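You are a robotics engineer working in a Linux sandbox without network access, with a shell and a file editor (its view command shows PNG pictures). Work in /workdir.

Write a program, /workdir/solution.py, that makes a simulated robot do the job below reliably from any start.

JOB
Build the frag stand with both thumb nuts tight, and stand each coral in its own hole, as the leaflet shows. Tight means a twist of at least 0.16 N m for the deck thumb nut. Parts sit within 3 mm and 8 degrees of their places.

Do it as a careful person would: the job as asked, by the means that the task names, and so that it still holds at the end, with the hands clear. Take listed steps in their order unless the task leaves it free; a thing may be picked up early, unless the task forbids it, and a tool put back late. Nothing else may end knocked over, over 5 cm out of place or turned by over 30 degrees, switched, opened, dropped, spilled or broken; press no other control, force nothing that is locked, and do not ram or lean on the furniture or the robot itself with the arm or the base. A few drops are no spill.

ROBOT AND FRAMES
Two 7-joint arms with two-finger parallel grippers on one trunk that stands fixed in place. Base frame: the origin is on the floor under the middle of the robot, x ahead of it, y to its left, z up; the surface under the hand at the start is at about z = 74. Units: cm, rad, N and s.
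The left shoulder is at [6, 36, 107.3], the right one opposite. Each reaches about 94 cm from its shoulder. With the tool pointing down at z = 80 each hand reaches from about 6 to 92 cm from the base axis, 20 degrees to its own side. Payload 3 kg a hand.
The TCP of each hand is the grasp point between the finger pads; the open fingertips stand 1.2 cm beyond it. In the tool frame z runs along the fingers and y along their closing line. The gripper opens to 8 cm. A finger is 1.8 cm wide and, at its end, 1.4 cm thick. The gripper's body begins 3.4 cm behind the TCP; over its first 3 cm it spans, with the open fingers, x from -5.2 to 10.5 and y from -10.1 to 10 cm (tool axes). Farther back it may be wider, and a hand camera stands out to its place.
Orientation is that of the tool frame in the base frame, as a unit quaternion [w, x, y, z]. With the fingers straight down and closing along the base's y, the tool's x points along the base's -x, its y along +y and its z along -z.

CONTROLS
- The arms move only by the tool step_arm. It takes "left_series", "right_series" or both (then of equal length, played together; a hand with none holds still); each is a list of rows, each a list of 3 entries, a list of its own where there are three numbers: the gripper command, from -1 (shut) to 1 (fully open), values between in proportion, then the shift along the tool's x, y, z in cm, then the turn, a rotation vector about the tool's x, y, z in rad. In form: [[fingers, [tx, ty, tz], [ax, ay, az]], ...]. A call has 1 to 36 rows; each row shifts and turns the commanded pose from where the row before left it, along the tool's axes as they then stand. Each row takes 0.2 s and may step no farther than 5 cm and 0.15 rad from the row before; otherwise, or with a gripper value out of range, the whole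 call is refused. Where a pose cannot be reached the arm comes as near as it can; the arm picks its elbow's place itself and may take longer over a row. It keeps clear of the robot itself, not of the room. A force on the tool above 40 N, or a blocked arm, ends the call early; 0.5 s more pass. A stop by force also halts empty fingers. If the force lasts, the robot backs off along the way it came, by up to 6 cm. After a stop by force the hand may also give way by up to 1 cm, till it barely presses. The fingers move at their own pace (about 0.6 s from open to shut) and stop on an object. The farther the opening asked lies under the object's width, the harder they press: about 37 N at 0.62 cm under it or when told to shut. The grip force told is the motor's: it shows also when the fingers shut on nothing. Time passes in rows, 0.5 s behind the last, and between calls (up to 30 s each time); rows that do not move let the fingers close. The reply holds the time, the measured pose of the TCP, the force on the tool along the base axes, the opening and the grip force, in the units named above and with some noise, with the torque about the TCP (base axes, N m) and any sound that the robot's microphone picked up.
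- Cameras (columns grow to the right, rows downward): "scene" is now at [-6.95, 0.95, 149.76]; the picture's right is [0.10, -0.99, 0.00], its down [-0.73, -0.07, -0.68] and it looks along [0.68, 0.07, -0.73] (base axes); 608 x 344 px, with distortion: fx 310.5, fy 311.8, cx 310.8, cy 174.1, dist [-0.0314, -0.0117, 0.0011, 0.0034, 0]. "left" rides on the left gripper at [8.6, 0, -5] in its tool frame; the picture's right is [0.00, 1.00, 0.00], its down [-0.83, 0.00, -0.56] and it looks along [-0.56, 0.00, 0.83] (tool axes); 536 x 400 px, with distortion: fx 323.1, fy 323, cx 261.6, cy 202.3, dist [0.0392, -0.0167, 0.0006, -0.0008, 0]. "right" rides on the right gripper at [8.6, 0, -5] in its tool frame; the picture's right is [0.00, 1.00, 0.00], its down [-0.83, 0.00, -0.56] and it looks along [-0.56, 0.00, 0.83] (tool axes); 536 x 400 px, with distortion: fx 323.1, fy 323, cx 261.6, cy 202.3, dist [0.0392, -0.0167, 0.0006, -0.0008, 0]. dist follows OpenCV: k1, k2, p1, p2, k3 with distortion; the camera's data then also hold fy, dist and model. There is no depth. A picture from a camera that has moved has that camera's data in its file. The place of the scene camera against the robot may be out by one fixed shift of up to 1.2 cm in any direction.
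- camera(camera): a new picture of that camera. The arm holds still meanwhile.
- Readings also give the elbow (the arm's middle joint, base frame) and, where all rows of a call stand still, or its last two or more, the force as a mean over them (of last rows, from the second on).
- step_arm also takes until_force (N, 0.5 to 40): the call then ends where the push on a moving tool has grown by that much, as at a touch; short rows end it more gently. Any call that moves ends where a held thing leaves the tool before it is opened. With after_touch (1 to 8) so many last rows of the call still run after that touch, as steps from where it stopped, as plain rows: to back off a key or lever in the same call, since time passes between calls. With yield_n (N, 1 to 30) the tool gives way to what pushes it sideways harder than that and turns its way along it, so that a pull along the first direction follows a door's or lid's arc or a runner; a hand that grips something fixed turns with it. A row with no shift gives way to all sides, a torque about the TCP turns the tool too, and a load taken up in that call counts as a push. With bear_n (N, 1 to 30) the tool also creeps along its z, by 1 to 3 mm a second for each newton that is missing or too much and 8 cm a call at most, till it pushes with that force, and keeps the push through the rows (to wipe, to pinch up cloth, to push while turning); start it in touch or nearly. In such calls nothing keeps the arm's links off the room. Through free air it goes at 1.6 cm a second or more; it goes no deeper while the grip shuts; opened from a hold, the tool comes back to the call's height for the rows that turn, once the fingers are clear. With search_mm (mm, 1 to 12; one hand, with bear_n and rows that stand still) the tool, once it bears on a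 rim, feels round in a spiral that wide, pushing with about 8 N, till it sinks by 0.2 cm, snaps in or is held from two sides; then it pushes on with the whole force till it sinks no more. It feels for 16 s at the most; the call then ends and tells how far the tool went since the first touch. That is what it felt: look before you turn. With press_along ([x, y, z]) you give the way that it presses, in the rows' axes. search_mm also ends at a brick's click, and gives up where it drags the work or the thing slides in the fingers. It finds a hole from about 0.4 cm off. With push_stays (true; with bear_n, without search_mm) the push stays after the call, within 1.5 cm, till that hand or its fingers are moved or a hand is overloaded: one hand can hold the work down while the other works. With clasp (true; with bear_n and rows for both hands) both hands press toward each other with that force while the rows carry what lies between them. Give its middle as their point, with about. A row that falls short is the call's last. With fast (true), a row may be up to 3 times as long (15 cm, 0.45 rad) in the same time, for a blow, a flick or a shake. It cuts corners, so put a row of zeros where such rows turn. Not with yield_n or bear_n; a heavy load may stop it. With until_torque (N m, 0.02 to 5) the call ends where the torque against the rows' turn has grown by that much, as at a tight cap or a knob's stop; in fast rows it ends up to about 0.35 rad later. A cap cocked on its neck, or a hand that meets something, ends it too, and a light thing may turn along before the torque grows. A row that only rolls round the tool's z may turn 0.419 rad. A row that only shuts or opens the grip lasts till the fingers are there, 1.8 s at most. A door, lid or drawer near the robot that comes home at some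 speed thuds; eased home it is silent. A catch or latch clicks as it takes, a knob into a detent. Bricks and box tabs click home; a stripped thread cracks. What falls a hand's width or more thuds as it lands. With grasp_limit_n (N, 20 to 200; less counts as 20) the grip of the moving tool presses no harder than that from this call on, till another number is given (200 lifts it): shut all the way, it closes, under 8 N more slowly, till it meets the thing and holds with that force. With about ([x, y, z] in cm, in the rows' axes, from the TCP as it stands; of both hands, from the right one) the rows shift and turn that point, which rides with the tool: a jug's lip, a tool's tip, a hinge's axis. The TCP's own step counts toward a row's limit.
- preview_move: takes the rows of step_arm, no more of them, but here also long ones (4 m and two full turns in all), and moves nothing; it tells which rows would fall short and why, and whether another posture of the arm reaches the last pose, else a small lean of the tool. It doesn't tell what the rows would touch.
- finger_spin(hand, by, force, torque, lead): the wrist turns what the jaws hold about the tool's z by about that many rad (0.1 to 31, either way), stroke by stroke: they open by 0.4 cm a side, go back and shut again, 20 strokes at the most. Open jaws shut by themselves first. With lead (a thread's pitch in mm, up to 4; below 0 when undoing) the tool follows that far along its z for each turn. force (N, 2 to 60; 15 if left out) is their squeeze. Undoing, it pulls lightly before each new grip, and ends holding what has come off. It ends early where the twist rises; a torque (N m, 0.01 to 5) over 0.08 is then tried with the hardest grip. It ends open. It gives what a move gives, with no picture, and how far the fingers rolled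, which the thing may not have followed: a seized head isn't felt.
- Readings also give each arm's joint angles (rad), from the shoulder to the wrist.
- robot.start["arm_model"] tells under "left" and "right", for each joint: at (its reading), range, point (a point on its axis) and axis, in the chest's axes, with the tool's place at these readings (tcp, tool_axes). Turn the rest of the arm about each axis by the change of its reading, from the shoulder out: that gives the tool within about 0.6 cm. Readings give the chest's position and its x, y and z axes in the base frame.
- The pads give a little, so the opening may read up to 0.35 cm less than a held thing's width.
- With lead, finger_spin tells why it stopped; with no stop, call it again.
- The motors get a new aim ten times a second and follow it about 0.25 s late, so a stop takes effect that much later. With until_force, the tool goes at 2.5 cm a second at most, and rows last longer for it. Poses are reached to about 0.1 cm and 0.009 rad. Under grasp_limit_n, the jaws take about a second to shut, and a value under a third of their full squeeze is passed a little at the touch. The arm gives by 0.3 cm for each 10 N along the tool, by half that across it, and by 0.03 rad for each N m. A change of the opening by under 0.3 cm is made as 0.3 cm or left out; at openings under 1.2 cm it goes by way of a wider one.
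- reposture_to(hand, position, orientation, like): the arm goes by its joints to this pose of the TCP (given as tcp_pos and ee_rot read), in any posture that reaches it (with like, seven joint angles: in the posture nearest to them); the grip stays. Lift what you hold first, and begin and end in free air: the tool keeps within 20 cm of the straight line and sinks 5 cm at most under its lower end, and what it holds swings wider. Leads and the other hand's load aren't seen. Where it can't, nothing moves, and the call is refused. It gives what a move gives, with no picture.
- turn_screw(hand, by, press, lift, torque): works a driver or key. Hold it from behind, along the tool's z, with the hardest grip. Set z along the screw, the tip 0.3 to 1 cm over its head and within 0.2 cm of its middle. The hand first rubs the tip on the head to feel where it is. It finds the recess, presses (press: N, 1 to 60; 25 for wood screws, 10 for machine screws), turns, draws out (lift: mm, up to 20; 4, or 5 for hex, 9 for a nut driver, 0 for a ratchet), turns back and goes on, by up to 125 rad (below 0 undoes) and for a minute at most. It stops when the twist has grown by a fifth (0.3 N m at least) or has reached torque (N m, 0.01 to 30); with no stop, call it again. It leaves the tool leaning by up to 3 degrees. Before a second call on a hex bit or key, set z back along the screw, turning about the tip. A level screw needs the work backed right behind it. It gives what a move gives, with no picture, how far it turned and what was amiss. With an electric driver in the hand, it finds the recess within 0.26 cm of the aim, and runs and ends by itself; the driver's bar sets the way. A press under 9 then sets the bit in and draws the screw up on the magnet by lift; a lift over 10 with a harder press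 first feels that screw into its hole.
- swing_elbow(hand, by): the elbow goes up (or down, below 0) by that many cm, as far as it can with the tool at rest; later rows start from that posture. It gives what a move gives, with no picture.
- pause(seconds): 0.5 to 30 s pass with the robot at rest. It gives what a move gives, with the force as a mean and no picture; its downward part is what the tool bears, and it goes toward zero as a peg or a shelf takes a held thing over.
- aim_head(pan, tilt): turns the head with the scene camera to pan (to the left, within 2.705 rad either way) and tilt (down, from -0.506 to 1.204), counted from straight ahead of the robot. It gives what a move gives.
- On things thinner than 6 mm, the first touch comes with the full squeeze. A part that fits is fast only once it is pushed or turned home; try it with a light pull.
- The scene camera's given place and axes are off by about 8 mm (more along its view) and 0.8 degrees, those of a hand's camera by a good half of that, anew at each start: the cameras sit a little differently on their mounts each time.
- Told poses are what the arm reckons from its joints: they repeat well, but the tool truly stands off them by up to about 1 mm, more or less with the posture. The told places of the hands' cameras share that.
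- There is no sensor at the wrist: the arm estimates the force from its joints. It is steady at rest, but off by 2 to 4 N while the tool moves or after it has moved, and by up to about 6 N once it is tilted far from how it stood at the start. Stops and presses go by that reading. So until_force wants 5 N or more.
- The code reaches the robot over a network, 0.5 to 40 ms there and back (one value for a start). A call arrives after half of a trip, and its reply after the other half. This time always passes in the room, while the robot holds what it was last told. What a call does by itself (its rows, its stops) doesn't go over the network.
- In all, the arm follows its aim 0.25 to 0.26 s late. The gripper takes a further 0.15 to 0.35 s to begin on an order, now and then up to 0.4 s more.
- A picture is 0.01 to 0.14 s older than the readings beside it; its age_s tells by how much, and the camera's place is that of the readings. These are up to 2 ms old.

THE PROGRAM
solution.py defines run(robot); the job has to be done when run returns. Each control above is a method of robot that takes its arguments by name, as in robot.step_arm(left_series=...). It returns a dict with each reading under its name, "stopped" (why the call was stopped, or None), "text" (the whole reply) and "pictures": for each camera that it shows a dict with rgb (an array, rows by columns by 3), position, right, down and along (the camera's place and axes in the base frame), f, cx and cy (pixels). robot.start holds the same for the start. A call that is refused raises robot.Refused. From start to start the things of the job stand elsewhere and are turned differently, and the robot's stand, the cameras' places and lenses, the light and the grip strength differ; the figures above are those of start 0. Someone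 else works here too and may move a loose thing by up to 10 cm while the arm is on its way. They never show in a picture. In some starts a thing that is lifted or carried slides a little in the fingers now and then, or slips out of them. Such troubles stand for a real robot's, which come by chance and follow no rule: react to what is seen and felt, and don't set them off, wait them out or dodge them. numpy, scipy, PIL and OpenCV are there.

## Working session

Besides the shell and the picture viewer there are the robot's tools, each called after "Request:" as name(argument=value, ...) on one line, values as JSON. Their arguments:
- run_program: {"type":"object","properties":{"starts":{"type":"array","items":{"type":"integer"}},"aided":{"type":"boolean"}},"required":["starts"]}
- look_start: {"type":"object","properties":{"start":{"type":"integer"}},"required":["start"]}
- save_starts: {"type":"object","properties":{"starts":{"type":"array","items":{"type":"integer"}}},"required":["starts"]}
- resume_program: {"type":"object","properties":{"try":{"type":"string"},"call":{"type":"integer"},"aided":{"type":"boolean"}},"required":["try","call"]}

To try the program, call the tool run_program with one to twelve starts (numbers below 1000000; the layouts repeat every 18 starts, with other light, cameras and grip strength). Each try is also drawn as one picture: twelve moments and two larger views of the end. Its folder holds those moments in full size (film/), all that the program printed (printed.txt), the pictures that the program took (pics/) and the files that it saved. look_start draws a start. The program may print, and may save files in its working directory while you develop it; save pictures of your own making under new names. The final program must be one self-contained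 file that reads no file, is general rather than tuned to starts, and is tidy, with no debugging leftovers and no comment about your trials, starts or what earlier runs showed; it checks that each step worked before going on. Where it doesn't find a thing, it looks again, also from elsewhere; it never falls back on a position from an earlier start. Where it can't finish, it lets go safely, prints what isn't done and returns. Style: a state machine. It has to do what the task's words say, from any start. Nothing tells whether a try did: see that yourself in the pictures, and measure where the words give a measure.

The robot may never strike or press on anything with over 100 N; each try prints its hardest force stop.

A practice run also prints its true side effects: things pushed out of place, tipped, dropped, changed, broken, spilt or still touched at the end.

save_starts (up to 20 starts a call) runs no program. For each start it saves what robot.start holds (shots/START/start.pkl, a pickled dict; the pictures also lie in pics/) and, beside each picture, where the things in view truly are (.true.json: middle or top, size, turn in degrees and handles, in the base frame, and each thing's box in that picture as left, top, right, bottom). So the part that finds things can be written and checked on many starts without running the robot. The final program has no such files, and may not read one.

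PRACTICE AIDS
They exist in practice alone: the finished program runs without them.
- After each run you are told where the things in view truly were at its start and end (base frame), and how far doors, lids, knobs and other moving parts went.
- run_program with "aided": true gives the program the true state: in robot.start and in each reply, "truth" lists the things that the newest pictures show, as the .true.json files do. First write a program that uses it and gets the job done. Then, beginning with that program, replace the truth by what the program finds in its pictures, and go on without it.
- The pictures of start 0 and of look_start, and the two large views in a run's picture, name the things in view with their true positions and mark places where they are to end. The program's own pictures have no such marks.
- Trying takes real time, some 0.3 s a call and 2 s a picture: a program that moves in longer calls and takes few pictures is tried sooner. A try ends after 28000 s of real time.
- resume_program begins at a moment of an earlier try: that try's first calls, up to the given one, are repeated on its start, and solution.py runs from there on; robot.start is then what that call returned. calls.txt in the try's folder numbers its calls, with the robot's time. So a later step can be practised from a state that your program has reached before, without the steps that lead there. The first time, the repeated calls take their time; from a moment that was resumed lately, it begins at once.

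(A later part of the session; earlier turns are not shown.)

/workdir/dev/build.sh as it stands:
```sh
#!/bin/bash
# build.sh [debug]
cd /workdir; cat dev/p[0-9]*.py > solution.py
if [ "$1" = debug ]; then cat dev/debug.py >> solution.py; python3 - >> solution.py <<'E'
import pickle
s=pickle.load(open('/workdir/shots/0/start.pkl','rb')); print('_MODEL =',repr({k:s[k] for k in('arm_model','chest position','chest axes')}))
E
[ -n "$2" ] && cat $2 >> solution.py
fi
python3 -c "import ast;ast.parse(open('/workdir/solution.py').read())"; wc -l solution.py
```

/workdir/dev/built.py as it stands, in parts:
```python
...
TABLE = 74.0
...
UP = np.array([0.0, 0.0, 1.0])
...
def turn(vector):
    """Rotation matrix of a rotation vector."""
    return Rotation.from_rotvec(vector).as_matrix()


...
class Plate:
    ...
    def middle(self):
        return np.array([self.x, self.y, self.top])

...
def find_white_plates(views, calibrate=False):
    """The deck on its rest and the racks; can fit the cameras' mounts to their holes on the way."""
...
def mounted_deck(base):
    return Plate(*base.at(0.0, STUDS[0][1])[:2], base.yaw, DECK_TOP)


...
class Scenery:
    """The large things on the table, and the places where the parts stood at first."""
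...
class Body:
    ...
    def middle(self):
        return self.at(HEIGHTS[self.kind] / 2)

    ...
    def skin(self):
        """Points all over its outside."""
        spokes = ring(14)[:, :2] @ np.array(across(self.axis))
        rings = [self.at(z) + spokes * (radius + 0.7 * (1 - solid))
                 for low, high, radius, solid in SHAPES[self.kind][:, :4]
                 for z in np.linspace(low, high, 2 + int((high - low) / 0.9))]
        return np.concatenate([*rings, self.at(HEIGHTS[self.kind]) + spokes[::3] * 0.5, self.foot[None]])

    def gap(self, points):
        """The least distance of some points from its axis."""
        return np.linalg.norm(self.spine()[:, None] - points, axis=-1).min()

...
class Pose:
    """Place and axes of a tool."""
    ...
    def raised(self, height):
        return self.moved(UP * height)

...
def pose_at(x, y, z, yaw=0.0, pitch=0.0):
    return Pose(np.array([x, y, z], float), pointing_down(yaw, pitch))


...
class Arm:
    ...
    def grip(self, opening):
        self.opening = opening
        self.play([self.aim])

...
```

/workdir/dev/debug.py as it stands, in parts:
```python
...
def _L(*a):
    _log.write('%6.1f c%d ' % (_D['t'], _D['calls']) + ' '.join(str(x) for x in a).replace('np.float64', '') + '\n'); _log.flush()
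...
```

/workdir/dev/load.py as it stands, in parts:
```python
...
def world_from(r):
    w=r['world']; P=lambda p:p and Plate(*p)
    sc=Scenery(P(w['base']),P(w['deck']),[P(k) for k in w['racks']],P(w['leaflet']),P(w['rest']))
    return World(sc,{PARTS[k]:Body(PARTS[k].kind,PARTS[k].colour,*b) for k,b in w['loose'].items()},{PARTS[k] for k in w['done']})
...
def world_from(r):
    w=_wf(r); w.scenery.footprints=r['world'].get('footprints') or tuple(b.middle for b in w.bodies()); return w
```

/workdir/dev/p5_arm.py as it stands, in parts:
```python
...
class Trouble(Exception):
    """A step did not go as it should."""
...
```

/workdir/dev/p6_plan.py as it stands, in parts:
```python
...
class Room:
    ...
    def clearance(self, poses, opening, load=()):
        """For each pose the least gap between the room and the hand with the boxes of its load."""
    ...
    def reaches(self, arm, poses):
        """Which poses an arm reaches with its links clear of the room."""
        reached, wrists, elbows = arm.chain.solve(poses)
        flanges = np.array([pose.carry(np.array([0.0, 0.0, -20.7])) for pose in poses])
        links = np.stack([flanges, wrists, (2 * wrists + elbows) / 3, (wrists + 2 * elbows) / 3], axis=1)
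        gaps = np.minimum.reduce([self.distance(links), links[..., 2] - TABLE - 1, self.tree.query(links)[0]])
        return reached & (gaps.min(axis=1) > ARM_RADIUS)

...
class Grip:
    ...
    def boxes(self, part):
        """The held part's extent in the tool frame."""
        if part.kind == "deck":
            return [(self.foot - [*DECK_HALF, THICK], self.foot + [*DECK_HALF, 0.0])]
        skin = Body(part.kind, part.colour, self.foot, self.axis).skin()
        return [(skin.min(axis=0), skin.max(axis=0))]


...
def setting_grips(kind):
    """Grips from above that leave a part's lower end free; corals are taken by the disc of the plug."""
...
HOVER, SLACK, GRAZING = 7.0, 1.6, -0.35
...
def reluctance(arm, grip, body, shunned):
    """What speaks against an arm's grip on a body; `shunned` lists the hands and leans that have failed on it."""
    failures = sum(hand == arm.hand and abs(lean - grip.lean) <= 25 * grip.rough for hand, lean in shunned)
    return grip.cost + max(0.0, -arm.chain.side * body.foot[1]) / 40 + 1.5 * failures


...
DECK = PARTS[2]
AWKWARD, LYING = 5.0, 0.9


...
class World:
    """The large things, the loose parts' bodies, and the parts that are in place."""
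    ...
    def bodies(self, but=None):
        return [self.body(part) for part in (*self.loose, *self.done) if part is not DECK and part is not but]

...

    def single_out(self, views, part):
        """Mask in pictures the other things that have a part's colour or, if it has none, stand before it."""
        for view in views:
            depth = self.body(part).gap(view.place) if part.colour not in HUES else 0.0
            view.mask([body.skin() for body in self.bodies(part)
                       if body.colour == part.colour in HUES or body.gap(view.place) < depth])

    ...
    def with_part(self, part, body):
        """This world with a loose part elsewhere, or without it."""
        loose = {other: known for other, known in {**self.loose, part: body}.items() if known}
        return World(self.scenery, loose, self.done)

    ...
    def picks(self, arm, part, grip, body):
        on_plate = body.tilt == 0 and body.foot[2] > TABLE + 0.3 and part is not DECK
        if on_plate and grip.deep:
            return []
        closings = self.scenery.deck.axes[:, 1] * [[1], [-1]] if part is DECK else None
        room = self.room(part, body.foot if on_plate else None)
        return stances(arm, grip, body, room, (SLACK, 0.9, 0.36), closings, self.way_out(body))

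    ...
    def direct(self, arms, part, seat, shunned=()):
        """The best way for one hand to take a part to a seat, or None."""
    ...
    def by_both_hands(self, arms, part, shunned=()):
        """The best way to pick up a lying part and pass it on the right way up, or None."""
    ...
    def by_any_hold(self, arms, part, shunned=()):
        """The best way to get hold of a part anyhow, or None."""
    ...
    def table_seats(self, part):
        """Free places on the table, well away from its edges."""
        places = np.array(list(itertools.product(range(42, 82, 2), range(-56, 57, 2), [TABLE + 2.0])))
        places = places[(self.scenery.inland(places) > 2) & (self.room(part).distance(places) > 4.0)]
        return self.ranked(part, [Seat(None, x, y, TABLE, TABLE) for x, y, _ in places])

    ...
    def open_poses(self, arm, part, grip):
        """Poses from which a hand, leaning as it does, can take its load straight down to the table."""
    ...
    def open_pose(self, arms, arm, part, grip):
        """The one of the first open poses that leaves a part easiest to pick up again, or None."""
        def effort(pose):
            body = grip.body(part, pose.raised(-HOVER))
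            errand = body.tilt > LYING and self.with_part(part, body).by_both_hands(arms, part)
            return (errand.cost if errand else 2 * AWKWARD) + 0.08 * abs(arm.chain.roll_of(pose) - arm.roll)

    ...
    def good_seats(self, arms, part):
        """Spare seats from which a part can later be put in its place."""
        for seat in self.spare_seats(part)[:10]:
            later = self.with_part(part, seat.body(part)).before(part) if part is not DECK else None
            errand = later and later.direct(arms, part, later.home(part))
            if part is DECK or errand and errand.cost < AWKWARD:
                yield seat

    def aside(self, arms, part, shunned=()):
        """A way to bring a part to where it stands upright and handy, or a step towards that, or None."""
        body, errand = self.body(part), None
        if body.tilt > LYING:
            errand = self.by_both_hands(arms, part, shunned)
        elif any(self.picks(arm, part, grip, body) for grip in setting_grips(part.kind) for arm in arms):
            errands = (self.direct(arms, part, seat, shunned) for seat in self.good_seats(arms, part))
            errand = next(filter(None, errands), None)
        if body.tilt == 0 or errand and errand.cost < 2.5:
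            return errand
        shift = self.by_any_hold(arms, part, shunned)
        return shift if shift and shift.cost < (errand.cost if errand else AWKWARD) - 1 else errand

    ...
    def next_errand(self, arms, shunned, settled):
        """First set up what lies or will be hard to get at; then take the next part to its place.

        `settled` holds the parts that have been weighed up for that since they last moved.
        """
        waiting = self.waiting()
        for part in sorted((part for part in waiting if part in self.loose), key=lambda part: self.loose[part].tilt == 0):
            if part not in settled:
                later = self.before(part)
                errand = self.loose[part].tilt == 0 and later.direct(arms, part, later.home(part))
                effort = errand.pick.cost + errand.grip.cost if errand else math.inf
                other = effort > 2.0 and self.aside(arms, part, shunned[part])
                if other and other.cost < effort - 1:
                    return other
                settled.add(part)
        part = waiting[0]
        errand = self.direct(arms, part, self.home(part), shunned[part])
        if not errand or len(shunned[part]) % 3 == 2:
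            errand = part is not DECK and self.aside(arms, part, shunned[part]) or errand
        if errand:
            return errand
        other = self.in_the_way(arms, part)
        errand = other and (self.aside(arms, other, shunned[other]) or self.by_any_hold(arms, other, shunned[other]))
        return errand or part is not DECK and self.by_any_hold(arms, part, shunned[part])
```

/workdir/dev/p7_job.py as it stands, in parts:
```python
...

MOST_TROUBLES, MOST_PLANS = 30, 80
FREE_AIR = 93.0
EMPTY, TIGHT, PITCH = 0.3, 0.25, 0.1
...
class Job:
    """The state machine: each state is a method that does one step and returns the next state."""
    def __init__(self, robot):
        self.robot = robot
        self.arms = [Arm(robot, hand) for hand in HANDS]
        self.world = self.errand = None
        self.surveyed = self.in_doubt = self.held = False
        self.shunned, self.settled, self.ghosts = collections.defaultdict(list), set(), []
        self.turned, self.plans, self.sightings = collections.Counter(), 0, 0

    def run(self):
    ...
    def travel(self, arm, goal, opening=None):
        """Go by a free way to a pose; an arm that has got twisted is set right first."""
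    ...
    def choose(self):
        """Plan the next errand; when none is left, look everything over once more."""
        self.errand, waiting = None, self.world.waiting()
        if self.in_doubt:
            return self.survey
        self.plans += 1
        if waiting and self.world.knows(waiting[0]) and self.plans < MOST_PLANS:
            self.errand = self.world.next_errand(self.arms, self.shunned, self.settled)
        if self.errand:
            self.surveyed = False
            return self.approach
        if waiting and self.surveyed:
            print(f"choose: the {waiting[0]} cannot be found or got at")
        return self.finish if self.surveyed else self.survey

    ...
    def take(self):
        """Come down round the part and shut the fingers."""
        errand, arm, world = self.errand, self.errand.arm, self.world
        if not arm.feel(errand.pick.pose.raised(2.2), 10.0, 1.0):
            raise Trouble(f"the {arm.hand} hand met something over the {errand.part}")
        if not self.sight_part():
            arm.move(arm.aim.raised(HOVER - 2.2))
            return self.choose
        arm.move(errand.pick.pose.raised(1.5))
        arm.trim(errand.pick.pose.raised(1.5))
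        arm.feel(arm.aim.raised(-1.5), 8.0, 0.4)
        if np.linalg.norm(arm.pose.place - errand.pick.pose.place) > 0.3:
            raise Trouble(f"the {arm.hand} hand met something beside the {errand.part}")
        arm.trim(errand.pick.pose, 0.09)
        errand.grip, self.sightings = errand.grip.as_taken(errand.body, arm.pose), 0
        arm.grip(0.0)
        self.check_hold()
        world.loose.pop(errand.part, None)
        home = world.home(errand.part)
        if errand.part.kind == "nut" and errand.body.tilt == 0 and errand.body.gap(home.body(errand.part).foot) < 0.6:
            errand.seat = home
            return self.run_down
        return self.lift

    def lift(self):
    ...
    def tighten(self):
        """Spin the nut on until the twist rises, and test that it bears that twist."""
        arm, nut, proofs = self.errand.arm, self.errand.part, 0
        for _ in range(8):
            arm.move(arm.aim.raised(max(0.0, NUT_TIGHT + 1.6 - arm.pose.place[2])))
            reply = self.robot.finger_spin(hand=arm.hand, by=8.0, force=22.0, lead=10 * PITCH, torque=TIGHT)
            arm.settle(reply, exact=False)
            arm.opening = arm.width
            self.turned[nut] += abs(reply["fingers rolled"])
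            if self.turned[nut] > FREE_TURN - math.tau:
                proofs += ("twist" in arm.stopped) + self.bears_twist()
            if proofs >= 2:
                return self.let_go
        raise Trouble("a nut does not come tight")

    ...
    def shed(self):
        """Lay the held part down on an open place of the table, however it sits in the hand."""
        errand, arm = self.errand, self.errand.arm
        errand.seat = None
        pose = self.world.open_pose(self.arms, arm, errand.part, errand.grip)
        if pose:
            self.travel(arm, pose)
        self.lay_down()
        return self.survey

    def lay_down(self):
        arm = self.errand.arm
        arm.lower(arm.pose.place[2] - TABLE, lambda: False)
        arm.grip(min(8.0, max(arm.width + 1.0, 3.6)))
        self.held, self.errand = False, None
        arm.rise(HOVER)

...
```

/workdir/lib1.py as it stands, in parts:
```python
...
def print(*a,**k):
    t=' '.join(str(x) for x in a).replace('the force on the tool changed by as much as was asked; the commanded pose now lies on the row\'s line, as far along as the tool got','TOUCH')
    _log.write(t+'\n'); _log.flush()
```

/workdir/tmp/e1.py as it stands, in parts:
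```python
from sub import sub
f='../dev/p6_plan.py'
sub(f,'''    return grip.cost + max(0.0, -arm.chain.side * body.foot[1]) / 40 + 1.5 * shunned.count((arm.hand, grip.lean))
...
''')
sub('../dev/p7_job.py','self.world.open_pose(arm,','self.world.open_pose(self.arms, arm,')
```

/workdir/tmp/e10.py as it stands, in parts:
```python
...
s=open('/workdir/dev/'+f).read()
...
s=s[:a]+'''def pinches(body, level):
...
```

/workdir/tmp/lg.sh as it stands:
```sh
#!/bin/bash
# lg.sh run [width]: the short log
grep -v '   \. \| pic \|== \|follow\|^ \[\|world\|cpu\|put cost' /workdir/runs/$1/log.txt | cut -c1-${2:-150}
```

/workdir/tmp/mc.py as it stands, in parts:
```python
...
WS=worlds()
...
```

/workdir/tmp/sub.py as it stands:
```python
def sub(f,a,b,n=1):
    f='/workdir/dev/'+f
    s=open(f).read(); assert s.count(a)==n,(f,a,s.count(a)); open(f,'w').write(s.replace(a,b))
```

```bash
cd /workdir/tmp; cat > e30.py <<'E'
from sub import sub
f='p6_plan.py'
sub(f,'AWKWARD, LYING = 5.0, 0.9\n','''AWKWARD = 5.0
# Between these tilts a coral leans on its stem and is still taken by the disc; beyond them it lies.
LEANING, LYING = 0.9, 1.25
''')
sub(f,'errand = body.tilt > LYING and self.with_part(part, body).by_both_hands(arms, part)','errand = body.tilt > LEANING and self.with_part(part, body).setting_up(arms, part)')
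sub(f,'''    def aside(self, arms, part, shunned=()):
        """A way to bring a part to where it stands upright and handy, or a step towards that, or None."""
        body, errand = self.body(part), None
        if body.tilt > LYING:
            errand = self.by_both_hands(arms, part, shunned)
        elif any(self.picks(arm, part, grip, body) for grip in setting_grips(part.kind) for arm in arms):
            errands = (self.direct(arms, part, seat, shunned) for seat in self.good_seats(arms, part))
            errand = next(filter(None, errands), None)
        if body.tilt == 0 or errand and errand.cost < 2.5:
''','''    def setting_up(self, arms, part, shunned=()):
        """A way to bring a part to where it stands upright and handy, or None."""
        body = self.body(part)
        if body.tilt > LYING:
            return self.by_both_hands(arms, part, shunned)
        if not any(self.picks(arm, part, grip, body) for grip in setting_grips(part.kind) for arm in arms):
            return None
        return next(filter(None, (self.direct(arms, part, seat, shunned) for seat in self.good_seats(arms, part))), None)

    def aside(self, arms, part, shunned=()):
        """A way to set a part up, or to move it to where that is easier, or None."""
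        errand = self.setting_up(arms, part, shunned)
        if self.body(part).tilt == 0 or errand and errand.cost < 2.5:
''')
sub('p7_job.py','''        errand.seat = None
        pose = self.world.open_pose(''','''        errand.seat = None
        if errand.grip.rough:
            self.shunned[errand.part].append((arm.hand, errand.grip.lean))
        pose = self.world.open_pose(''')
sub(f,'`shunned` lists the hands and leans that have failed on it.','`shunned` lists the hands and leans tried on it in vain.')
E
python e30.py; cat > x_known.py <<'E'
from mc import *
import sys
w=WS[int(sys.argv[1])]['world']; F=lambda p:tuple(map(float,p))
print(f'''
_K = Scenery(Plate{F(w['base'])}, None, [Plate{F(w['racks'][0])}, Plate{F(w['racks'][1])}], Plate{F(w['leaflet'])}, Plate{F(w['rest'])}, tuple(np.array({[b.middle.tolist() for b in world_from(WS[int(sys.argv[1])]).bodies()]})))
_K.deck = mounted_deck(_K.base)
_fs0 = find_scenery
def find_scenery(views, known=None):
    if not known: find_white_plates(views, True)
    return _fs0(views, known or _K)
_choose2 = Job.choose
def choose(s):
    return None if len(s.world.done) >= {sys.argv[2]} else _choose2(s)
Job.choose = choose
''')
E
python x_known.py 13 11 > x_k.py; cd ..; dev/build.sh debug tmp/x_k.py; python - <<'E'
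L=[l.split() for l in open('/workdir/runs/060_start229/calls.txt')]
k=[l[3] for l in L]
print([i for i in range(3,len(k)-8) if k[i:i+6]==['step_arm','camera','camera']*2 and k[i-1]!='camera'])
E
```

```text
2631 solution.py
[416, 470, 524, 579, 633, 686, 745, 799, 852, 905, 958, 1013, 1066, 1119, 1172, 1225, 1279, 1332, 1386, 1439, 1492, 1540, 1765]
```

Request:
resume_program(try="060_start229", call=524, aided=true)

```text
start 229: the program ran to its end; ended at 2492 s after 976 calls; force stops 2, the hardest at 40 N; side effects: fg purple polyp on the floor; fg holder left was pushed out of place; picture: runs/062_start229/film.png
truly, at the start (base frame, cm): frag stand base middle [63.4, -2.4, 78.3], turned 94.0 degrees; upper deck middle [51.2, 0.4, 76.2], turned -83.0 degrees; deck spacer middle [71.2, 18.1, 76.0], turned 26.0 degrees; deck spacer middle [45.0, -0.4, 76.0], turned -102.0 degrees; purple branch coral middle [77.2, -15.6, 77.3], turned -17.0 degrees; green branch coral middle [52.3, -18.3, 77.3], turned -98.0 degrees; pink branch coral middle [51.9, 39.1, 77.3], turned -76.0 degrees; blue branch coral middle [80.3, -8.7, 77.3], turned 60.0 degrees; yellow branch coral middle [80.4, -35.4, 77.3], turned -19.0 degrees; red dome coral middle [64.4, 39.7, 76.2], turned 116.0 degrees; green polyp coral middle [77.0, 0.1, 76.1], turned 124.0 degrees; teal dome coral middle [48.2, 32.8, 76.2], turned -169.0 degrees; orange polyp coral middle [81.2, 39.0, 76.1], turned 104.0 degrees; yellow dome coral middle [51.2, -34.1, 76.2], turned -46.0 degrees; purple polyp coral middle [46.9, 26.0, 76.1], turned -177.0 degrees; deck thumb nut middle [77.6, 19.2, 74.8], turned 91.0 degrees
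truly, at the end (base frame, cm): frag stand base middle [51.6, -11.7, 78.4], turned 113.0 degrees; upper deck middle [48.3, -13.0, 81.1], turned -67.0 degrees; deck spacer middle [53.7, -25.5, 79.2], turned -122.0 degrees; purple branch coral middle [51.4, -21.5, 83.5], turned -4.0 degrees; green branch coral middle [49.7, -17.3, 83.3], turned -36.0 degrees; pink branch coral middle [47.9, -13.0, 83.1], turned -91.0 degrees; blue branch coral middle [46.1, -8.7, 82.9], turned 127.0 degrees; yellow branch coral middle [44.4, -4.5, 82.8], turned 38.0 degrees; red dome coral middle [63.3, -31.8, 77.0], turned -67.0 degrees; green polyp coral middle [77.0, 0.1, 76.1], turned 124.0 degrees; teal dome coral middle [44.5, 44.8, 75.5], turned -1.0 degrees; orange polyp coral middle [81.2, 39.0, 76.1], turned 104.0 degrees; yellow dome coral middle [51.2, -34.1, 76.2], turned -46.0 degrees; purple polyp coral middle [20.7, 27.1, 1.5], turned -91.0 degrees; deck thumb nut middle [42.9, -0.6, 81.8], turned 69.0 degrees; deck thumb nut middle [53.3, -25.5, 82.9], turned -5.0 degrees
tighten: a nut does not come tight
tighten: a nut does not come tight
tighten: a nut does not come tight
tighten: a nut does not come tight
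tighten: a nut does not come tight
tighten: a nut does not come tight
tighten: a nut does not come tight
tighten: a nut does not come tight
tighten: a nut does not come tight
line_up: a plate is not where it was
carry: the right arm did not get there: out of reach
survey: the base or the deck cannot be found
Not done: blue nut, blue nut, purple branch coral, green branch coral, pink branch coral, blue branch coral, yellow branch coral, red dome coral, green polyp coral, teal dome coral, orange polyp coral, yellow dome coral, purple polyp coral.
```

```bash
cd /workdir; tmp/lg.sh 062_start229
```

```text
 841.6 c40    plan red dome coral right lean -66 cost 0.6 open 4.603146848525306 at [ 55.56 -23.43  74.37] tilt 58 SHIFT
 869.2 c50    sight ok score 0.92 err [-0.17 -0.08 -0.04] tilt 63/58 yaw 87.0
 872.1 c53    sight ok score 0.88 err [-0.15 -0.08  0.  ] tilt 63/58 yaw 87.0
 934.1 c95    plan red dome coral left lean 59 cost 0.8 open 4.551728373927428 at [50.4  14.22 74.43] tilt 59 SHIFT
 962.9 c107    sight ok score 0.96 err [ 0.04 -0.02 -0.06] tilt 55/58 yaw -3.0
 965.7 c110    sight ok score 0.96 err [ 0.04 -0.   -0.07] tilt 53/58 yaw -3.0
1019.2 c148    plan red dome coral right lean -20 cost 1.4 open 4.45 at [51.2  14.98 74.47] tilt 59 ('RACK', array([ 62.63, -29.7 ,  74.8 ]))
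1046.7 c160    sight ok score 0.96 err [-0.09  0.03  0.12] tilt 57/58 yaw 27.0
1049.5 c163    sight ok score 0.96 err [-0.1   0.04  0.07] tilt 57/58 yaw 27.0
1061.5 c171    load share 0.53 moved [0.01 0.02 0.02] [-0. -0.] toolerr [-0.13  0.03 -0.05] tilt 0/1
1063.7 c173    load share 0.57 moved [ 0.06 -0.    0.19] [-0.  0.] toolerr [-0.1   0.01 -0.02] tilt 0/1
1069.0 c176    height 0.07 -> let_go
1072.9 c179    placed score 0.96 err [ 0.03  0.05 -3.6 ] tilt 0/1 yaw -73.0
1072.9 c179    plan blue nut right lean 0 cost 0.1 open 4.0 at [ 60.61 -16.3   81.8 ] tilt 0 home
1081.0 c183    sight ok score 0.96 err [  1.7  -26.89   0.05] tilt 0/0 yaw 49.0
1083.6 c186    sight ok score 0.97 err [  1.71 -26.91   0.05] tilt 0/0 yaw 49.0
1123.7 c208    nut ([58.9, 10.7, 82.6], 48.0, 0) base ([62.6, -2.6, 78.3], 92.0) 1.187 the twist at the wrist rose to the torqu
1141.8 c211    nut ([58.9, 10.5, 82.6], 45.0, 0) base ([62.0, -3.0, 78.3], 89.0) 0.541 the grip shut on nothing
1144.7 c214    nut ([58.9, 10.5, 82.6], 45.0, 0) base ([62.0, -3.0, 78.3], 89.0) 0.0 the jaws are shut, and hold nothing
1147.5 c217    nut ([58.9, 10.5, 82.6], 45.0, 0) base ([62.0, -3.0, 78.3], 89.0) 0.0 the jaws are shut, and hold nothing
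1150.3 c220    nut ([58.9, 10.5, 82.6], 45.0, 0) base ([62.0, -3.0, 78.3], 89.0) 0.0 the jaws are shut, and hold nothing
1153.1 c223    nut ([58.9, 10.5, 82.6], 45.0, 0) base ([62.0, -3.0, 78.3], 89.0) 0.0 the jaws are shut, and hold nothing
1155.9 c226    nut ([58.9, 10.5, 82.6], 45.0, 0) base ([62.0, -3.0, 78.3], 89.0) 0.0 the jaws are shut, and hold nothing
1158.7 c229    nut ([58.9, 10.5, 82.6], 45.0, 0) base ([62.0, -3.0, 78.3], 89.0) 0.0 the jaws are shut, and hold nothing
1158.7 c229 !! TROUBLE tighten a nut does not come tight score 0.97 share 0.42 hshare 0.57
1191.5 c259    plan blue nut left lean 0 cost 0.6 open 4.0 at [ 58.6  -16.46  81.8 ] tilt 0 home
1221.9 c271    sight ok score 0.96 err [ -0.29 -26.96   0.05] tilt 0/0 yaw 45.0
1224.7 c274    sight ok score 0.87 err [ -0.27 -26.92   0.05] tilt 0/0 yaw 45.0
1242.5 c289    nut ([57.8, 10.4, 82.6], 42.0, 0) base ([60.3, -3.3, 78.3], 87.0) 0.0 the jaws are shut, and hold nothing
1245.3 c292    nut ([57.8, 10.4, 82.6], 42.0, 0) base ([60.3, -3.3, 78.3], 87.0) 0.0 the jaws are shut, and hold nothing
1248.1 c295    nut ([57.8, 10.4, 82.6], 42.0, 0) base ([60.3, -3.3, 78.3], 87.0) 0.0 the jaws are shut, and hold nothing
1250.9 c298    nut ([57.8, 10.4, 82.6], 42.0, 0) base ([60.3, -3.3, 78.3], 87.0) 0.0 the jaws are shut, and hold nothing
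1253.7 c301    nut ([57.8, 10.4, 82.6], 42.0, 0) base ([60.3, -3.3, 78.3], 87.0) 0.0 the jaws are shut, and hold nothing
1256.5 c304    nut ([57.8, 10.4, 82.6], 42.0, 0) base ([60.3, -3.3, 78.3], 87.0) 0.0 the jaws are shut, and hold nothing
1259.3 c307    nut ([57.8, 10.4, 82.6], 42.0, 0) base ([60.3, -3.3, 78.3], 87.0) 0.0 the jaws are shut, and hold nothing
1262.1 c310    nut ([57.8, 10.4, 82.6], 42.0, 0) base ([60.3, -3.3, 78.3], 87.0) 0.0 the jaws are shut, and hold nothing
1262.1 c310 !! TROUBLE tighten a nut does not come tight score 0.87 share 0.42 hshare 0.57
1294.5 c340    plan blue nut right lean 10 cost 0.5 open 4.0 at [ 56.25 -16.57  81.8 ] tilt 0 ('TABLE', array([ 54., -26.,  74.]))
1318.4 c346    sight ok score 0.94 err [ -1.57 -26.95   0.05] tilt 0/0 yaw 42.0
1321.0 c349    sight ok score 0.97 err [ -1.56 -26.93   0.05] tilt 0/0 yaw 42.0
1373.3 c363    nut ([57.8, 8.5, 82.6], 38.0, 0) base ([59.2, -5.3, 78.3], 82.0) 2.112 the grip shut on nothing
1376.1 c366    nut ([57.8, 8.5, 82.6], 38.0, 0) base ([59.2, -5.3, 78.3], 82.0) 0.0 the jaws are shut, and hold nothing
1378.9 c369    nut ([57.8, 8.5, 82.6], 38.0, 0) base ([59.2, -5.3, 78.3], 82.0) 0.0 the jaws are shut, and hold nothing
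1381.7 c372    nut ([57.8, 8.5, 82.6], 38.0, 0) base ([59.2, -5.3, 78.3], 82.0) 0.0 the jaws are shut, and hold nothing
1384.5 c375    nut ([57.8, 8.5, 82.6], 38.0, 0) base ([59.2, -5.3, 78.3], 82.0) 0.0 the jaws are shut, and hold nothing
1387.3 c378    nut ([57.8, 8.5, 82.6], 38.0, 0) base ([59.2, -5.3, 78.3], 82.0) 0.0 the jaws are shut, and hold nothing
1390.1 c381    nut ([57.8, 8.5, 82.6], 38.0, 0) base ([59.2, -5.3, 78.3], 82.0) 0.0 the jaws are shut, and hold nothing
1392.9 c384    nut ([57.8, 8.5, 82.6], 38.0, 0) base ([59.2, -5.3, 78.3], 82.0) 0.0 the jaws are shut, and hold nothing
1392.9 c384 !! TROUBLE tighten a nut does not come tight score 0.97 share 0.42 hshare 0.57
1420.1 c413    plan blue nut right lean 0 cost 1.8 open 4.0 at [ 54.05 -18.17  81.8 ] tilt 0 home
1444.5 c419    sight ok score 0.96 err [ -3.76 -26.69   0.05] tilt 0/0 yaw 38.0
1447.2 c422    sight ok score 0.97 err [ -3.76 -26.69   0.05] tilt 0/0 yaw 38.0
1471.4 c436    nut ([58.0, 8.5, 82.6], 37.0, 0) base ([59.3, -5.3, 78.3], 81.0) 0.035 the twist at the wrist rose to the torqu
1484.8 c439    nut ([58.0, 8.5, 82.6], 37.0, 0) base ([59.3, -5.3, 78.3], 81.0) 0.017 the twist at the wrist rose to the torqu
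1499.9 c442    nut ([58.5, 8.8, 82.6], 36.0, 0) base ([59.5, -5.0, 78.3], 80.0) 0.401 the twist at the wrist rose to the torqu
1512.6 c445    nut ([58.5, 8.9, 82.6], 36.0, 0) base ([59.5, -5.0, 78.3], 81.0) 0.0 the twist at the wrist rose to the torqu
1526.8 c448    nut ([58.4, 8.9, 82.6], 36.0, 0) base ([59.5, -5.0, 78.3], 81.0) 0.017 the twist at the wrist rose to the torqu
1540.7 c451    nut ([58.4, 8.8, 82.6], 37.0, 0) base ([59.5, -5.0, 78.3], 81.0) 0.017 the twist at the wrist rose to the torqu
1549.4 c454    nut ([58.8, 9.2, 82.6], 36.0, 0) base ([59.9, -4.7, 78.3], 81.0) 0.017 the force on the tool passed its limit a
1563.9 c457    nut ([58.5, 8.5, 82.6], 37.0, 0) base ([59.7, -5.3, 78.3], 81.0) 0.017 the twist at the wrist rose to the torqu
1563.9 c457 !! TROUBLE tighten a nut does not come tight score 0.97 share 0.42 hshare 0.57
1595.8 c486    plan blue nut left lean 0 cost 2.2 open 4.0 at [ 54.31 -18.14  81.8 ] tilt 0 home
1624.0 c498    sight ok score 0.97 err [ -4.19 -26.64   0.05] tilt 0/0 yaw 37.0
1626.8 c501    sight ok score 0.93 err [ -4.18 -26.63   0.05] tilt 0/0 yaw 37.0
1651.9 c515    nut ([58.4, 8.4, 82.6], 37.0, 0) base ([59.5, -5.4, 78.3], 81.0) 0.035 the twist at the wrist rose to the torqu
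1669.2 c518    nut ([58.5, 8.7, 82.6], 37.0, 0) base ([59.6, -5.2, 78.3], 81.0) 0.908 the twist at the wrist rose to the torqu
1681.9 c521    nut ([58.5, 8.7, 82.6], 37.0, 0) base ([59.6, -5.1, 78.3], 81.0) 0.0 the twist at the wrist rose to the torqu
1694.6 c524    nut ([58.5, 8.7, 82.6], 37.0, 0) base ([59.6, -5.1, 78.3], 81.0) 0.017 the twist at the wrist rose to the torqu
1707.6 c527    nut ([58.5, 8.7, 82.6], 36.0, 0) base ([59.5, -5.1, 78.3], 81.0) 0.0 the twist at the wrist rose to the torqu
1720.4 c530    nut ([58.5, 8.8, 82.6], 36.0, 0) base ([59.5, -5.1, 78.3], 80.0) 0.017 the twist at the wrist rose to the torqu
1733.1 c533    nut ([58.5, 8.8, 82.6], 36.0, 0) base ([59.5, -5.1, 78.3], 80.0) 0.035 the twist at the wrist rose to the torqu
1746.4 c536    nut ([58.5, 8.8, 82.6], 36.0, 0) base ([59.4, -5.1, 78.3], 80.0) 0.0 the twist at the wrist rose to the torqu
1746.4 c536 !! TROUBLE tighten a nut does not come tight score 0.93 share 0.42 hshare 0.57
1777.8 c565    plan blue nut right lean -10 cost 0.5 open 4.0 at [ 53.85 -17.78  81.8 ] tilt 0 ('TABLE', array([ 54., -26.,  74.]))
1803.7 c571    sight ok score 0.96 err [ -4.66 -26.56   0.05] tilt 0/0 yaw 36.0
1807.1 c574    sight ok score 0.97 err [ -4.66 -26.56   0.05] tilt 0/0 yaw 36.0
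1831.7 c588    nut ([58.5, 8.8, 82.6], 35.0, 0) base ([59.2, -5.1, 78.3], 79.0) 0.035 the twist at the wrist rose to the torqu
1850.2 c591    nut ([58.1, 8.3, 82.6], 33.0, 0) base ([58.2, -5.6, 78.3], 77.0) 0.541 the force on the tool passed its limit a
1854.5 c594    nut ([58.1, 8.3, 82.6], 33.0, 0) base ([58.2, -5.6, 78.3], 77.0) 0.0 the jaws are shut, and hold nothing
1857.3 c597    nut ([58.1, 8.3, 82.6], 33.0, 0) base ([58.2, -5.6, 78.3], 77.0) 0.0 the jaws are shut, and hold nothing
1860.1 c600    nut ([58.1, 8.3, 82.6], 33.0, 0) base ([58.2, -5.6, 78.3], 77.0) 0.0 the jaws are shut, and hold nothing
1862.9 c603    nut ([58.1, 8.3, 82.6], 33.0, 0) base ([58.2, -5.6, 78.3], 77.0) 0.0 the jaws are shut, and hold nothing
1865.7 c606    nut ([58.1, 8.3, 82.6], 33.0, 0) base ([58.2, -5.6, 78.3], 77.0) 0.0 the jaws are shut, and hold nothing
1868.5 c609    nut ([58.1, 8.3, 82.6], 33.0, 0) base ([58.2, -5.6, 78.3], 77.0) 0.0 the jaws are shut, and hold nothing
1868.5 c609 !! TROUBLE tighten a nut does not come tight score 0.97 share 0.42 hshare 0.57
1903.5 c639    plan blue nut right lean 0 cost 3.3 open 4.0 at [ 51.96 -18.02  81.8 ] tilt 0 home
1926.9 c645    sight ok score 0.96 err [ -6.15 -26.31   0.05] tilt 0/0 yaw 33.0
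1929.5 c648    sight ok score 0.97 err [ -6.15 -26.32   0.05] tilt 0/0 yaw 33.0
1973.4 c662    nut ([57.9, 8.8, 82.6], 29.0, 0) base ([57.1, -5.1, 78.3], 73.0) 0.401 the grip shut on nothing
1976.2 c665    nut ([57.9, 8.8, 82.6], 29.0, 0) base ([57.1, -5.1, 78.3], 73.0) 0.0 the jaws are shut, and hold nothing
1979.0 c668    nut ([57.9, 8.8, 82.6], 29.0, 0) base ([57.1, -5.1, 78.3], 73.0) 0.0 the jaws are shut, and hold nothing
1981.8 c671    nut ([57.9, 8.8, 82.6], 29.0, 0) base ([57.1, -5.1, 78.3], 73.0) 0.0 the jaws are shut, and hold nothing
1984.6 c674    nut ([57.9, 8.8, 82.6], 29.0, 0) base ([57.1, -5.1, 78.3], 73.0) 0.0 the jaws are shut, and hold nothing
1987.4 c677    nut ([57.9, 8.8, 82.6], 29.0, 0) base ([57.1, -5.1, 78.3], 73.0) 0.0 the jaws are shut, and hold nothing
1990.2 c680    nut ([57.9, 8.8, 82.6], 29.0, 0) base ([57.1, -5.1, 78.3], 73.0) 0.0 the jaws are shut, and hold nothing
1993.0 c683    nut ([57.9, 8.8, 82.6], 29.0, 0) base ([57.1, -5.1, 78.3], 73.0) 0.0 the jaws are shut, and hold nothing
1993.0 c683 !! TROUBLE tighten a nut does not come tight score 0.97 share 0.42 hshare 0.57
2026.4 c713    plan blue nut left lean 0 cost 3.7 open 4.0 at [ 50.05 -17.03  81.8 ] tilt 0 home
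2056.7 c725    sight ok score 0.97 err [ -7.78 -25.8    0.05] tilt 0/0 yaw 29.0
2060.2 c728    sight ok score 0.89 err [ -7.79 -25.78   0.05] tilt 0/0 yaw 29.0
2099.0 c743    nut ([57.8, 9.0, 82.6], 28.0, 0) base ([56.9, -4.9, 78.3], 73.0) 1.117 the twist at the wrist rose to the torqu
2123.3 c746    nut ([57.8, 9.0, 82.6], 28.0, 0) base ([56.9, -4.9, 78.3], 72.0) 1.065 the twist at the wrist rose to the torqu
2159.3 c749    nut ([56.9, 8.4, 82.6], 22.0, 0) base ([54.5, -5.3, 78.3], 66.0) 2.286 the grip shut on nothing
2162.1 c752    nut ([56.9, 8.4, 82.6], 22.0, 0) base ([54.5, -5.3, 78.3], 66.0) 0.0 the jaws are shut, and hold nothing
2164.9 c755    nut ([56.9, 8.4, 82.6], 22.0, 0) base ([54.5, -5.3, 78.3], 66.0) 0.0 the jaws are shut, and hold nothing
2167.7 c758    nut ([56.9, 8.4, 82.6], 22.0, 0) base ([54.5, -5.3, 78.3], 66.0) 0.0 the jaws are shut, and hold nothing
2170.6 c761    nut ([56.9, 8.4, 82.6], 22.0, 0) base ([54.5, -5.3, 78.3], 66.0) 0.0 the jaws are shut, and hold nothing
2173.4 c764    nut ([56.9, 8.4, 82.6], 22.0, 0) base ([54.5, -5.3, 78.3], 66.0) 0.0 the jaws are shut, and hold nothing
2173.4 c764 !! TROUBLE tighten a nut does not come tight score 0.89 share 0.42 hshare 0.57
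2203.8 c793    plan blue nut left lean 10 cost 0.9 open 4.0 at [ 45.98 -16.32  81.8 ] tilt 0 ('TABLE', array([64., 16., 74.]))
2232.8 c799    sight ok score 0.95 err [-10.81 -24.72   0.05] tilt 0/0 yaw 22.0
2235.5 c802    sight ok score 0.91 err [-10.81 -24.7    0.05] tilt 0/0 yaw 22.0
2265.2 c818    nut ([55.3, 7.7, 82.8], 21.0, 5) base ([52.9, -5.9, 78.4], 65.0) 0.192 the grip shut on nothing
2268.1 c821    nut ([55.3, 7.7, 82.8], 21.0, 5) base ([52.9, -5.9, 78.4], 65.0) 0.0 the jaws are shut, and hold nothing
2270.9 c824    nut ([55.3, 7.7, 82.8], 21.0, 5) base ([52.9, -5.9, 78.4], 65.0) 0.0 the jaws are shut, and hold nothing
2273.7 c827    nut ([55.3, 7.7, 82.8], 21.0, 5) base ([52.9, -5.9, 78.4], 65.0) 0.0 the jaws are shut, and hold nothing
2276.5 c830    nut ([55.3, 7.7, 82.8], 21.0, 5) base ([52.9, -5.9, 78.4], 65.0) 0.0 the jaws are shut, and hold nothing
2279.3 c833    nut ([55.3, 7.7, 82.8], 21.0, 5) base ([52.9, -5.9, 78.4], 65.0) 0.0 the jaws are shut, and hold nothing
2282.1 c836    nut ([55.3, 7.7, 82.8], 21.0, 5) base ([52.9, -5.9, 78.4], 65.0) 0.0 the jaws are shut, and hold nothing
2284.9 c839    nut ([55.3, 7.7, 82.8], 21.0, 5) base ([52.9, -5.9, 78.4], 65.0) 0.0 the jaws are shut, and hold nothing
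2284.9 c839 !! TROUBLE tighten a nut does not come tight score 0.91 share 0.42 hshare 0.57
2320.0 c870    plan blue nut right lean 173 cost 0.2 open 4.040000057220459 at [ 43.84 -16.73  83.5 ] tilt 180 SHIFT
2356.9 c875    sight SHIFTED score 0.9 err [-11.48 -24.88  -0.15] tilt 0/5 yaw 21.0
2356.9 c875    plan blue nut right lean 0 cost 4.6 open 4.0 at [ 43.82 -17.18  81.8 ] tilt 0 home
2363.6 c879    sight ok score 0.94 err [-11.62 -24.77  -0.15] tilt 0/5 yaw 21.0
2366.3 c882    sight ok score 0.76 err [-11.72 -25.06  -0.15] tilt 0/5 yaw 21.0
2374.1 c890    load share 0.63 moved [-0.25  0.05  0.67] [-0.19 -0.02] toolerr [25.71  6.66 -5.2 ] tilt 11/11
2374.1 c890 !! TROUBLE line_up a plate is not where it was score 0.76 share 0.06 hshare 0.63
2382.1 c894 !! TROUBLE carry the right arm did not get there: out of reach score 0.76 share 0.06 hshare 0.63
```

```bash
cd /workdir/tmp; cat > e31.py <<'E'
from sub import sub
f='p6_plan.py'; j='p7_job.py'
sub(f,'''    def single_out(self, views, part):
''','''    def is_started(self, part):
        """Whether a part is a nut that already sits on its stud."""
        body = self.body(part)
        return part.kind == "nut" and body.plumb and body.gap(self.home(part).body(part).foot) < 0.6

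    def single_out(self, views, part):
''')
sub(f,'''        waiting = self.waiting()
        for part in sorted((part for part in waiting if part in self.loose)''','''        waiting = self.waiting()
        if self.is_started(waiting[0]):
            return self.direct(arms, waiting[0], self.home(waiting[0]), shunned[waiting[0]])
        for part in sorted((part for part in waiting if part in self.loose)''')
sub(j,'''        world.loose.pop(errand.part, None)
        home = world.home(errand.part)
        if errand.part.kind == "nut" and errand.body.tilt == 0 and errand.body.gap(home.body(errand.part).foot) < 0.6:
            errand.seat = home
            return self.run_down
        return self.lift
''','''        started = world.is_started(errand.part)
        self.restarts[errand.part] += started
        world.loose.pop(errand.part, None)
        return self.run_down if started else self.lift
''')
sub(j,'MOST_TROUBLES, MOST_PLANS = 30, 80','MOST_TROUBLES, MOST_PLANS, MOST_RESTARTS = 30, 80, 2')
sub(j,'''        self.turned, self.plans, self.sightings = collections.Counter(), 0, 0
''','''        self.turned, self.restarts = collections.Counter(), collections.Counter()
        self.plans = self.sightings = 0
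''')
sub(j,'''            return self.survey
        self.plans += 1
''','''            return self.survey
        if waiting and self.restarts[waiting[0]] >= MOST_RESTARTS:
            print("choose: a nut does not come tight and is not to be forced")
            return self.finish
        self.plans += 1
''')
sub(j,'''            arm.opening = arm.width
            self.turned[nut] +=''','''            arm.opening = arm.width
            if arm.width < EMPTY:
                raise Trouble("the fingers have lost the nut")
            self.turned[nut] +=''')
E
python e31.py; cd ..; grep -n "    def screw" -A22 dev/p5_arm.py;  grep -n "    def settle" -A22 dev/p5_arm.py; grep -n "    def grip" -A16 dev/p5_arm.py; grep -n "c19[0-9] \|c20[0-9] \|c21[0-2] " runs/062_start229/log.txt | cut -c1-230
```

```text
222:    def screw(self, angle, lead):
223-        """Roll round the tool's z, following a lead per rad; tells whether the roll was free."""
224-        angles = np.linspace(0, angle, math.ceil(abs(angle) / 0.41) + 1)[1:]
225-        poses = [Pose(self.aim.carry(UP * lead * a), self.aim.axes @ turn(UP * a)) for a in angles]
226-        if poses:
227-            self.play(poses, **({"until_torque": 0.25} if lead else {}))
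228-        return not self.stopped
229-
230-    def bear(self, force, **options):
231-        """Press straight down."""
232-        self.play([self.aim] * 4, exact=False, bear_n=force, press_along=(-self.pose.axes[2]).tolist(), **options)
233-
234-    def grip(self, opening):
235-        self.opening = opening
236-        self.play([self.aim])
237-
238-    def look(self, solids):
239-        """A picture from this hand; `solids` are the things known to hide the table."""
240-        picture = self.robot.camera(camera=self.hand)["pictures"][self.hand]
241-        view = View(picture, self.hand, self.mount, self.pose.place, self.pose.axes, self.width)
242-        if not self.mount.any():
243-            view.correct(margin=18)
244-        view.balance(solids, self.gain)
136:    def settle(self, reply, exact=True):
137-        """Take a move's reply, and keep track of the pose that the arm now aims at."""
138-        self.read(reply)
139-        slip = turn_vector(self.pose.axes @ self.aim.axes.T)
140-        drift = self.pose.place - self.aim.place
141-        if self.stopped or not exact or np.linalg.norm(drift) > 0.3 or np.linalg.norm(slip) > 0.03:
142-            self.aim = self.pose
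143-        else:
144-            self.aim = Pose(self.aim.place + 0.25 * drift, turn(0.25 * slip) @ self.aim.axes)
145-
146-    def series(self, poses):
147-        """The rows that lead from the aim through poses, under their name."""
148-        fingers = float(np.clip(self.opening / 4 - 1, -1, 1))
149-        return {self.hand + "_series": [[fingers, a.local(b.place).tolist(), turn_vector(a.axes.T @ b.axes).tolist()]
150-                                        for a, b in zip([self.aim, *poses], poses)]}
151-
152-    def route(self, waypoints, step=4.5):
153-        """One pose for each row of a move through waypoints, with a rest at each corner."""
154-        legs = self.chain.legs([self.aim, *waypoints], self.roll, step, 0.145)
155-        return [pose for leg in legs for pose in leg + leg[-1:]][:-1]
156-
157-    def play(self, poses, exact=True, **options):
158-        reply = self.robot.step_arm(**self.series(poses), **options)
234:    def grip(self, opening):
235-        self.opening = opening
236-        self.play([self.aim])
237-
238-    def look(self, solids):
239-        """A picture from this hand; `solids` are the things known to hide the table."""
240-        picture = self.robot.camera(camera=self.hand)["pictures"][self.hand]
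241-        view = View(picture, self.hand, self.mount, self.pose.place, self.pose.axes, self.width)
242-        if not self.mount.any():
243-            view.correct(margin=18)
244-        view.balance(solids, self.gain)
245-        self.gain = view.gain
246-        return view
247-
248-
249-def move_together(arms, waypoints):
250-    """Move both arms at once, each through its own waypoints."""
215:1088.1 c190    . step r n1 p[60.58, -16.31, 83.55] f[2.4, 0.6, -0.7] tz0.18 w2.35 q7 -1.086 q3 0.3   
216:1089.3 c191    . step r n3 p[60.59, -16.28, 83.53] f[2.4, 0.4, -0.9] tz0.04 w2.32 q7 -0.396 q3 0.1 {'until_torque': 0.25} stopped in row 3 (right hand): the torque grew by the amount asked; the commanded pose is now the measur
217:1090.9 c192    . step r n1 p[60.59, -16.28, 83.54] f[1.9, -0.1, -1.1] tz0.06 w3.24 q7 -0.396 q3 0.1   
218:1092.0 c193    . step r n3 p[60.6, -16.28, 83.56] f[0.9, -0.5, -1.7] tz0.3 w3.24 q7 -1.468 q3 0.3   
219:1093.0 c194    . step r n1 p[60.57, -16.3, 83.55] f[0.0, -1.3, -1.1] tz0.33 w2.35 q7 -1.461 q3 0.3   
220:1094.1 c195    . step r n3 p[60.5, -16.34, 83.47] f[-0.6, -0.5, -0.4] tz0.62 w2.32 q7 -0.396 q3 0.1 {'until_torque': 0.25}  
221:1095.7 c196    . step r n1 p[60.58, -16.3, 83.53] f[1.7, 0.3, -1.2] tz-0.14 w3.24 q7 -0.387 q3 0.1   
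222:1097.0 c197    . step r n3 p[60.59, -16.29, 83.51] f[2.2, -0.5, -1.1] tz0.03 w3.24 q7 -1.459 q3 0.3   
223:1097.9 c198    . step r n1 p[60.57, -16.29, 83.51] f[1.2, -2.2, -0.4] tz0.25 w2.35 q7 -1.452 q3 0.3   
224:1098.7 c199    . step r n3 p[60.56, -16.32, 83.5] f[0.5, -3.0, 0.2] tz-0.08 w2.4 q7 -1.391 q3 0.3 {'until_torque': 0.25} stopped in row 2 (right hand): the torque grew by the amount asked; the commanded pose is now the measure
225:1099.9 c200    . step r n1 p[60.55, -16.27, 83.51] f[1.3, 0.7, -0.8] tz0.03 w3.19 q7 -1.389 q3 0.3   
226:1101.1 c201    . step r n3 p[60.57, -16.36, 83.59] f[2.5, -3.5, 0.1] tz0.02 w3.13 q7 -2.461 q3 0.6   
227:1102.2 c202    . step r n1 p[60.59, -16.27, 83.55] f[1.9, -2.9, 2.2] tz0.0 w2.4 q7 -2.463 q3 0.6   
228:1103.1 c203    . step r n3 p[60.59, -16.28, 83.5] f[0.6, 1.1, -0.7] tz0.17 w2.35 q7 -2.384 q3 0.6 {'until_torque': 0.25} stopped in row 2 (right hand): the torque grew by the amount asked; the commanded pose is now the measure
229:1104.2 c204    . step r n1 p[60.64, -16.39, 83.53] f[1.7, -3.0, -0.3] tz0.33 w3.21 q7 -2.386 q3 0.5   
230:1105.3 c205    . step r n3 p[60.59, -16.19, 83.59] f[2.2, 0.1, -0.2] tz0.13 w3.24 q7 -3.271 q3 0.7   
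231:1105.3 c205 == tighten blue nut
232:1106.1 c206    . step r n1 p[60.6, -16.24, 83.58] f[1.2, 0.4, -0.6] tz0.14 w3.24 q7 -3.266 q3 0.7   
233:1123.7 c207    . fing r n0 p[60.75, -16.46, 83.72] f[0.8, 0.1, -0.8] tz0.08 w3.83 q7 -2.224 q3 0.5 {'by': 8.0, 'force': 22.0, 'lead': 1.0, 'torque': 0.25} the twist at the wrist rose to the torque asked for ['fingers rolled: 1
234:1123.7 c208    nut ([58.9, 10.7, 82.6], 48.0, 0) base ([62.6, -2.6, 78.3], 92.0) 1.187 the twist at the wrist rose to the torqu
235:1124.4 c209    . step r n1 p[60.75, -16.46, 83.72] f[1.0, 0.1, -0.7] tz0.08 w3.83 q7 -2.224 q3 0.5   
236:1141.8 c210    . fing r n0 p[60.82, -16.42, 83.55] f[0.7, 0.6, 0.9] tz0.15 w0.0 q7 -2.578 q3 0.6 {'by': 8.0, 'force': 22.0, 'lead': 1.0, 'torque': 0.25} the grip shut on nothing ['fingers rolled: 0.541', 'strokes: 1']
237:1141.8 c211    nut ([58.9, 10.5, 82.6], 45.0, 0) base ([62.0, -3.0, 78.3], 89.0) 0.541 the grip shut on nothing
238:1142.6 c212    . step r n1 p[60.82, -16.43, 83.55] f[0.6, 0.5, 1.0] tz0.14 w0.0 q7 -2.578 q3 0.6   
```

```bash
cd /workdir/tmp; cat > e32.py <<'E'
from sub import sub
j='p7_job.py'
sub(j,'''        self.restarts[errand.part] += started
        world.loose.pop(errand.part, None)
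        return self.run_down if started else self.lift
''','''        world.loose.pop(errand.part, None)
        if not started:
            return self.lift
        errand.seat = world.home(errand.part)
        self.restarts[errand.part] += 1
        return self.run_down
''')
sub('p6_plan.py','errand and errand.cost < 2.5:','errand and errand.cost < 2.5 + errand.grip.deep / 2:')
E
python e32.py; cat > ../dev/x_lean.py <<'E'

# ---- practice only: lay domes and polyps down leaning, at random headings
import random as _random
_R = _random.Random(); _leaned, _spun = set(), set()
_lift2 = Job.lift
def lean(s):
    _D['state'] = 'lean'; e, arm = s.errand, s.errand.arm; _L('## LEAN', e.part)
    _R.seed(int(abs(e.body.foot[0] * 1000)))
    poses = [pose_at(50, 25 * arm.chain.side, 98, 0, p) for p in np.arange(-0.9, 0.3, 0.02)]
    s.travel(arm, min(poses, key=lambda p: abs(e.grip.body(e.part, p).tilt - 0.98)))
    s.travel(arm, _R.choice(list(itertools.islice(s.world.open_poses(arm, e.part, e.grip), 30)) or [None]))
    s.lay_down()
    return s.survey
def lift(s):
    r = _lift2(s); e = s.errand
    if e.part.kind in ('dome', 'polyp') and e.part not in _leaned and e.seat and e.seat.final:
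        _leaned.add(e.part)
        return s.lean
    return r
Job.lift, Job.lean = lift, lean
def _open_poses(self, arm, part, grip):
    room, load = self.room(), grip.boxes(part)
    for seat, angle in itertools.product(self.table_seats(part), np.arange(12) * math.tau / 12):
        pose = Pose(np.array([seat.u, seat.v, TABLE]), turn(UP * angle) @ arm.pose.axes)
        lowest = grip.body(part, pose).skin()[:, 2].min()
        poses = [pose.raised(TABLE - lowest + z) for z in (1.0, 3.0, 5.0, HOVER)]
        if room.clearance(poses, arm.width + 1.5).min() > 0.8 and room.reaches(arm, poses).all():
            yield poses[-1]
_open0 = World.open_poses
World.open_poses = lambda s, *a: (_open_poses if _D['state'] == 'lean' else _open0)(s, *a)
_aside0, _pose0 = World.aside, World.open_pose
def aside(s, arms, part, shunned=()):
    if part in _leaned and part not in _spun and LEANING < s.body(part).tilt < LYING:
        return s.by_any_hold(arms, part, shunned)
    return _aside0(s, arms, part, shunned)
def open_pose(s, arms, arm, part, grip):
    if part in _leaned and part not in _spun:
        _spun.add(part); _L('## SPUN', part); _D['job'].shunned.clear()
        return _R.choice(list(itertools.islice(s.open_poses(arm, part, grip), 120)))
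    return _pose0(s, arms, arm, part, grip)
World.aside, World.open_pose = aside, open_pose
E
cd ..; dev/build.sh debug dev/x_lean.py
```

```text
2674 solution.py
```

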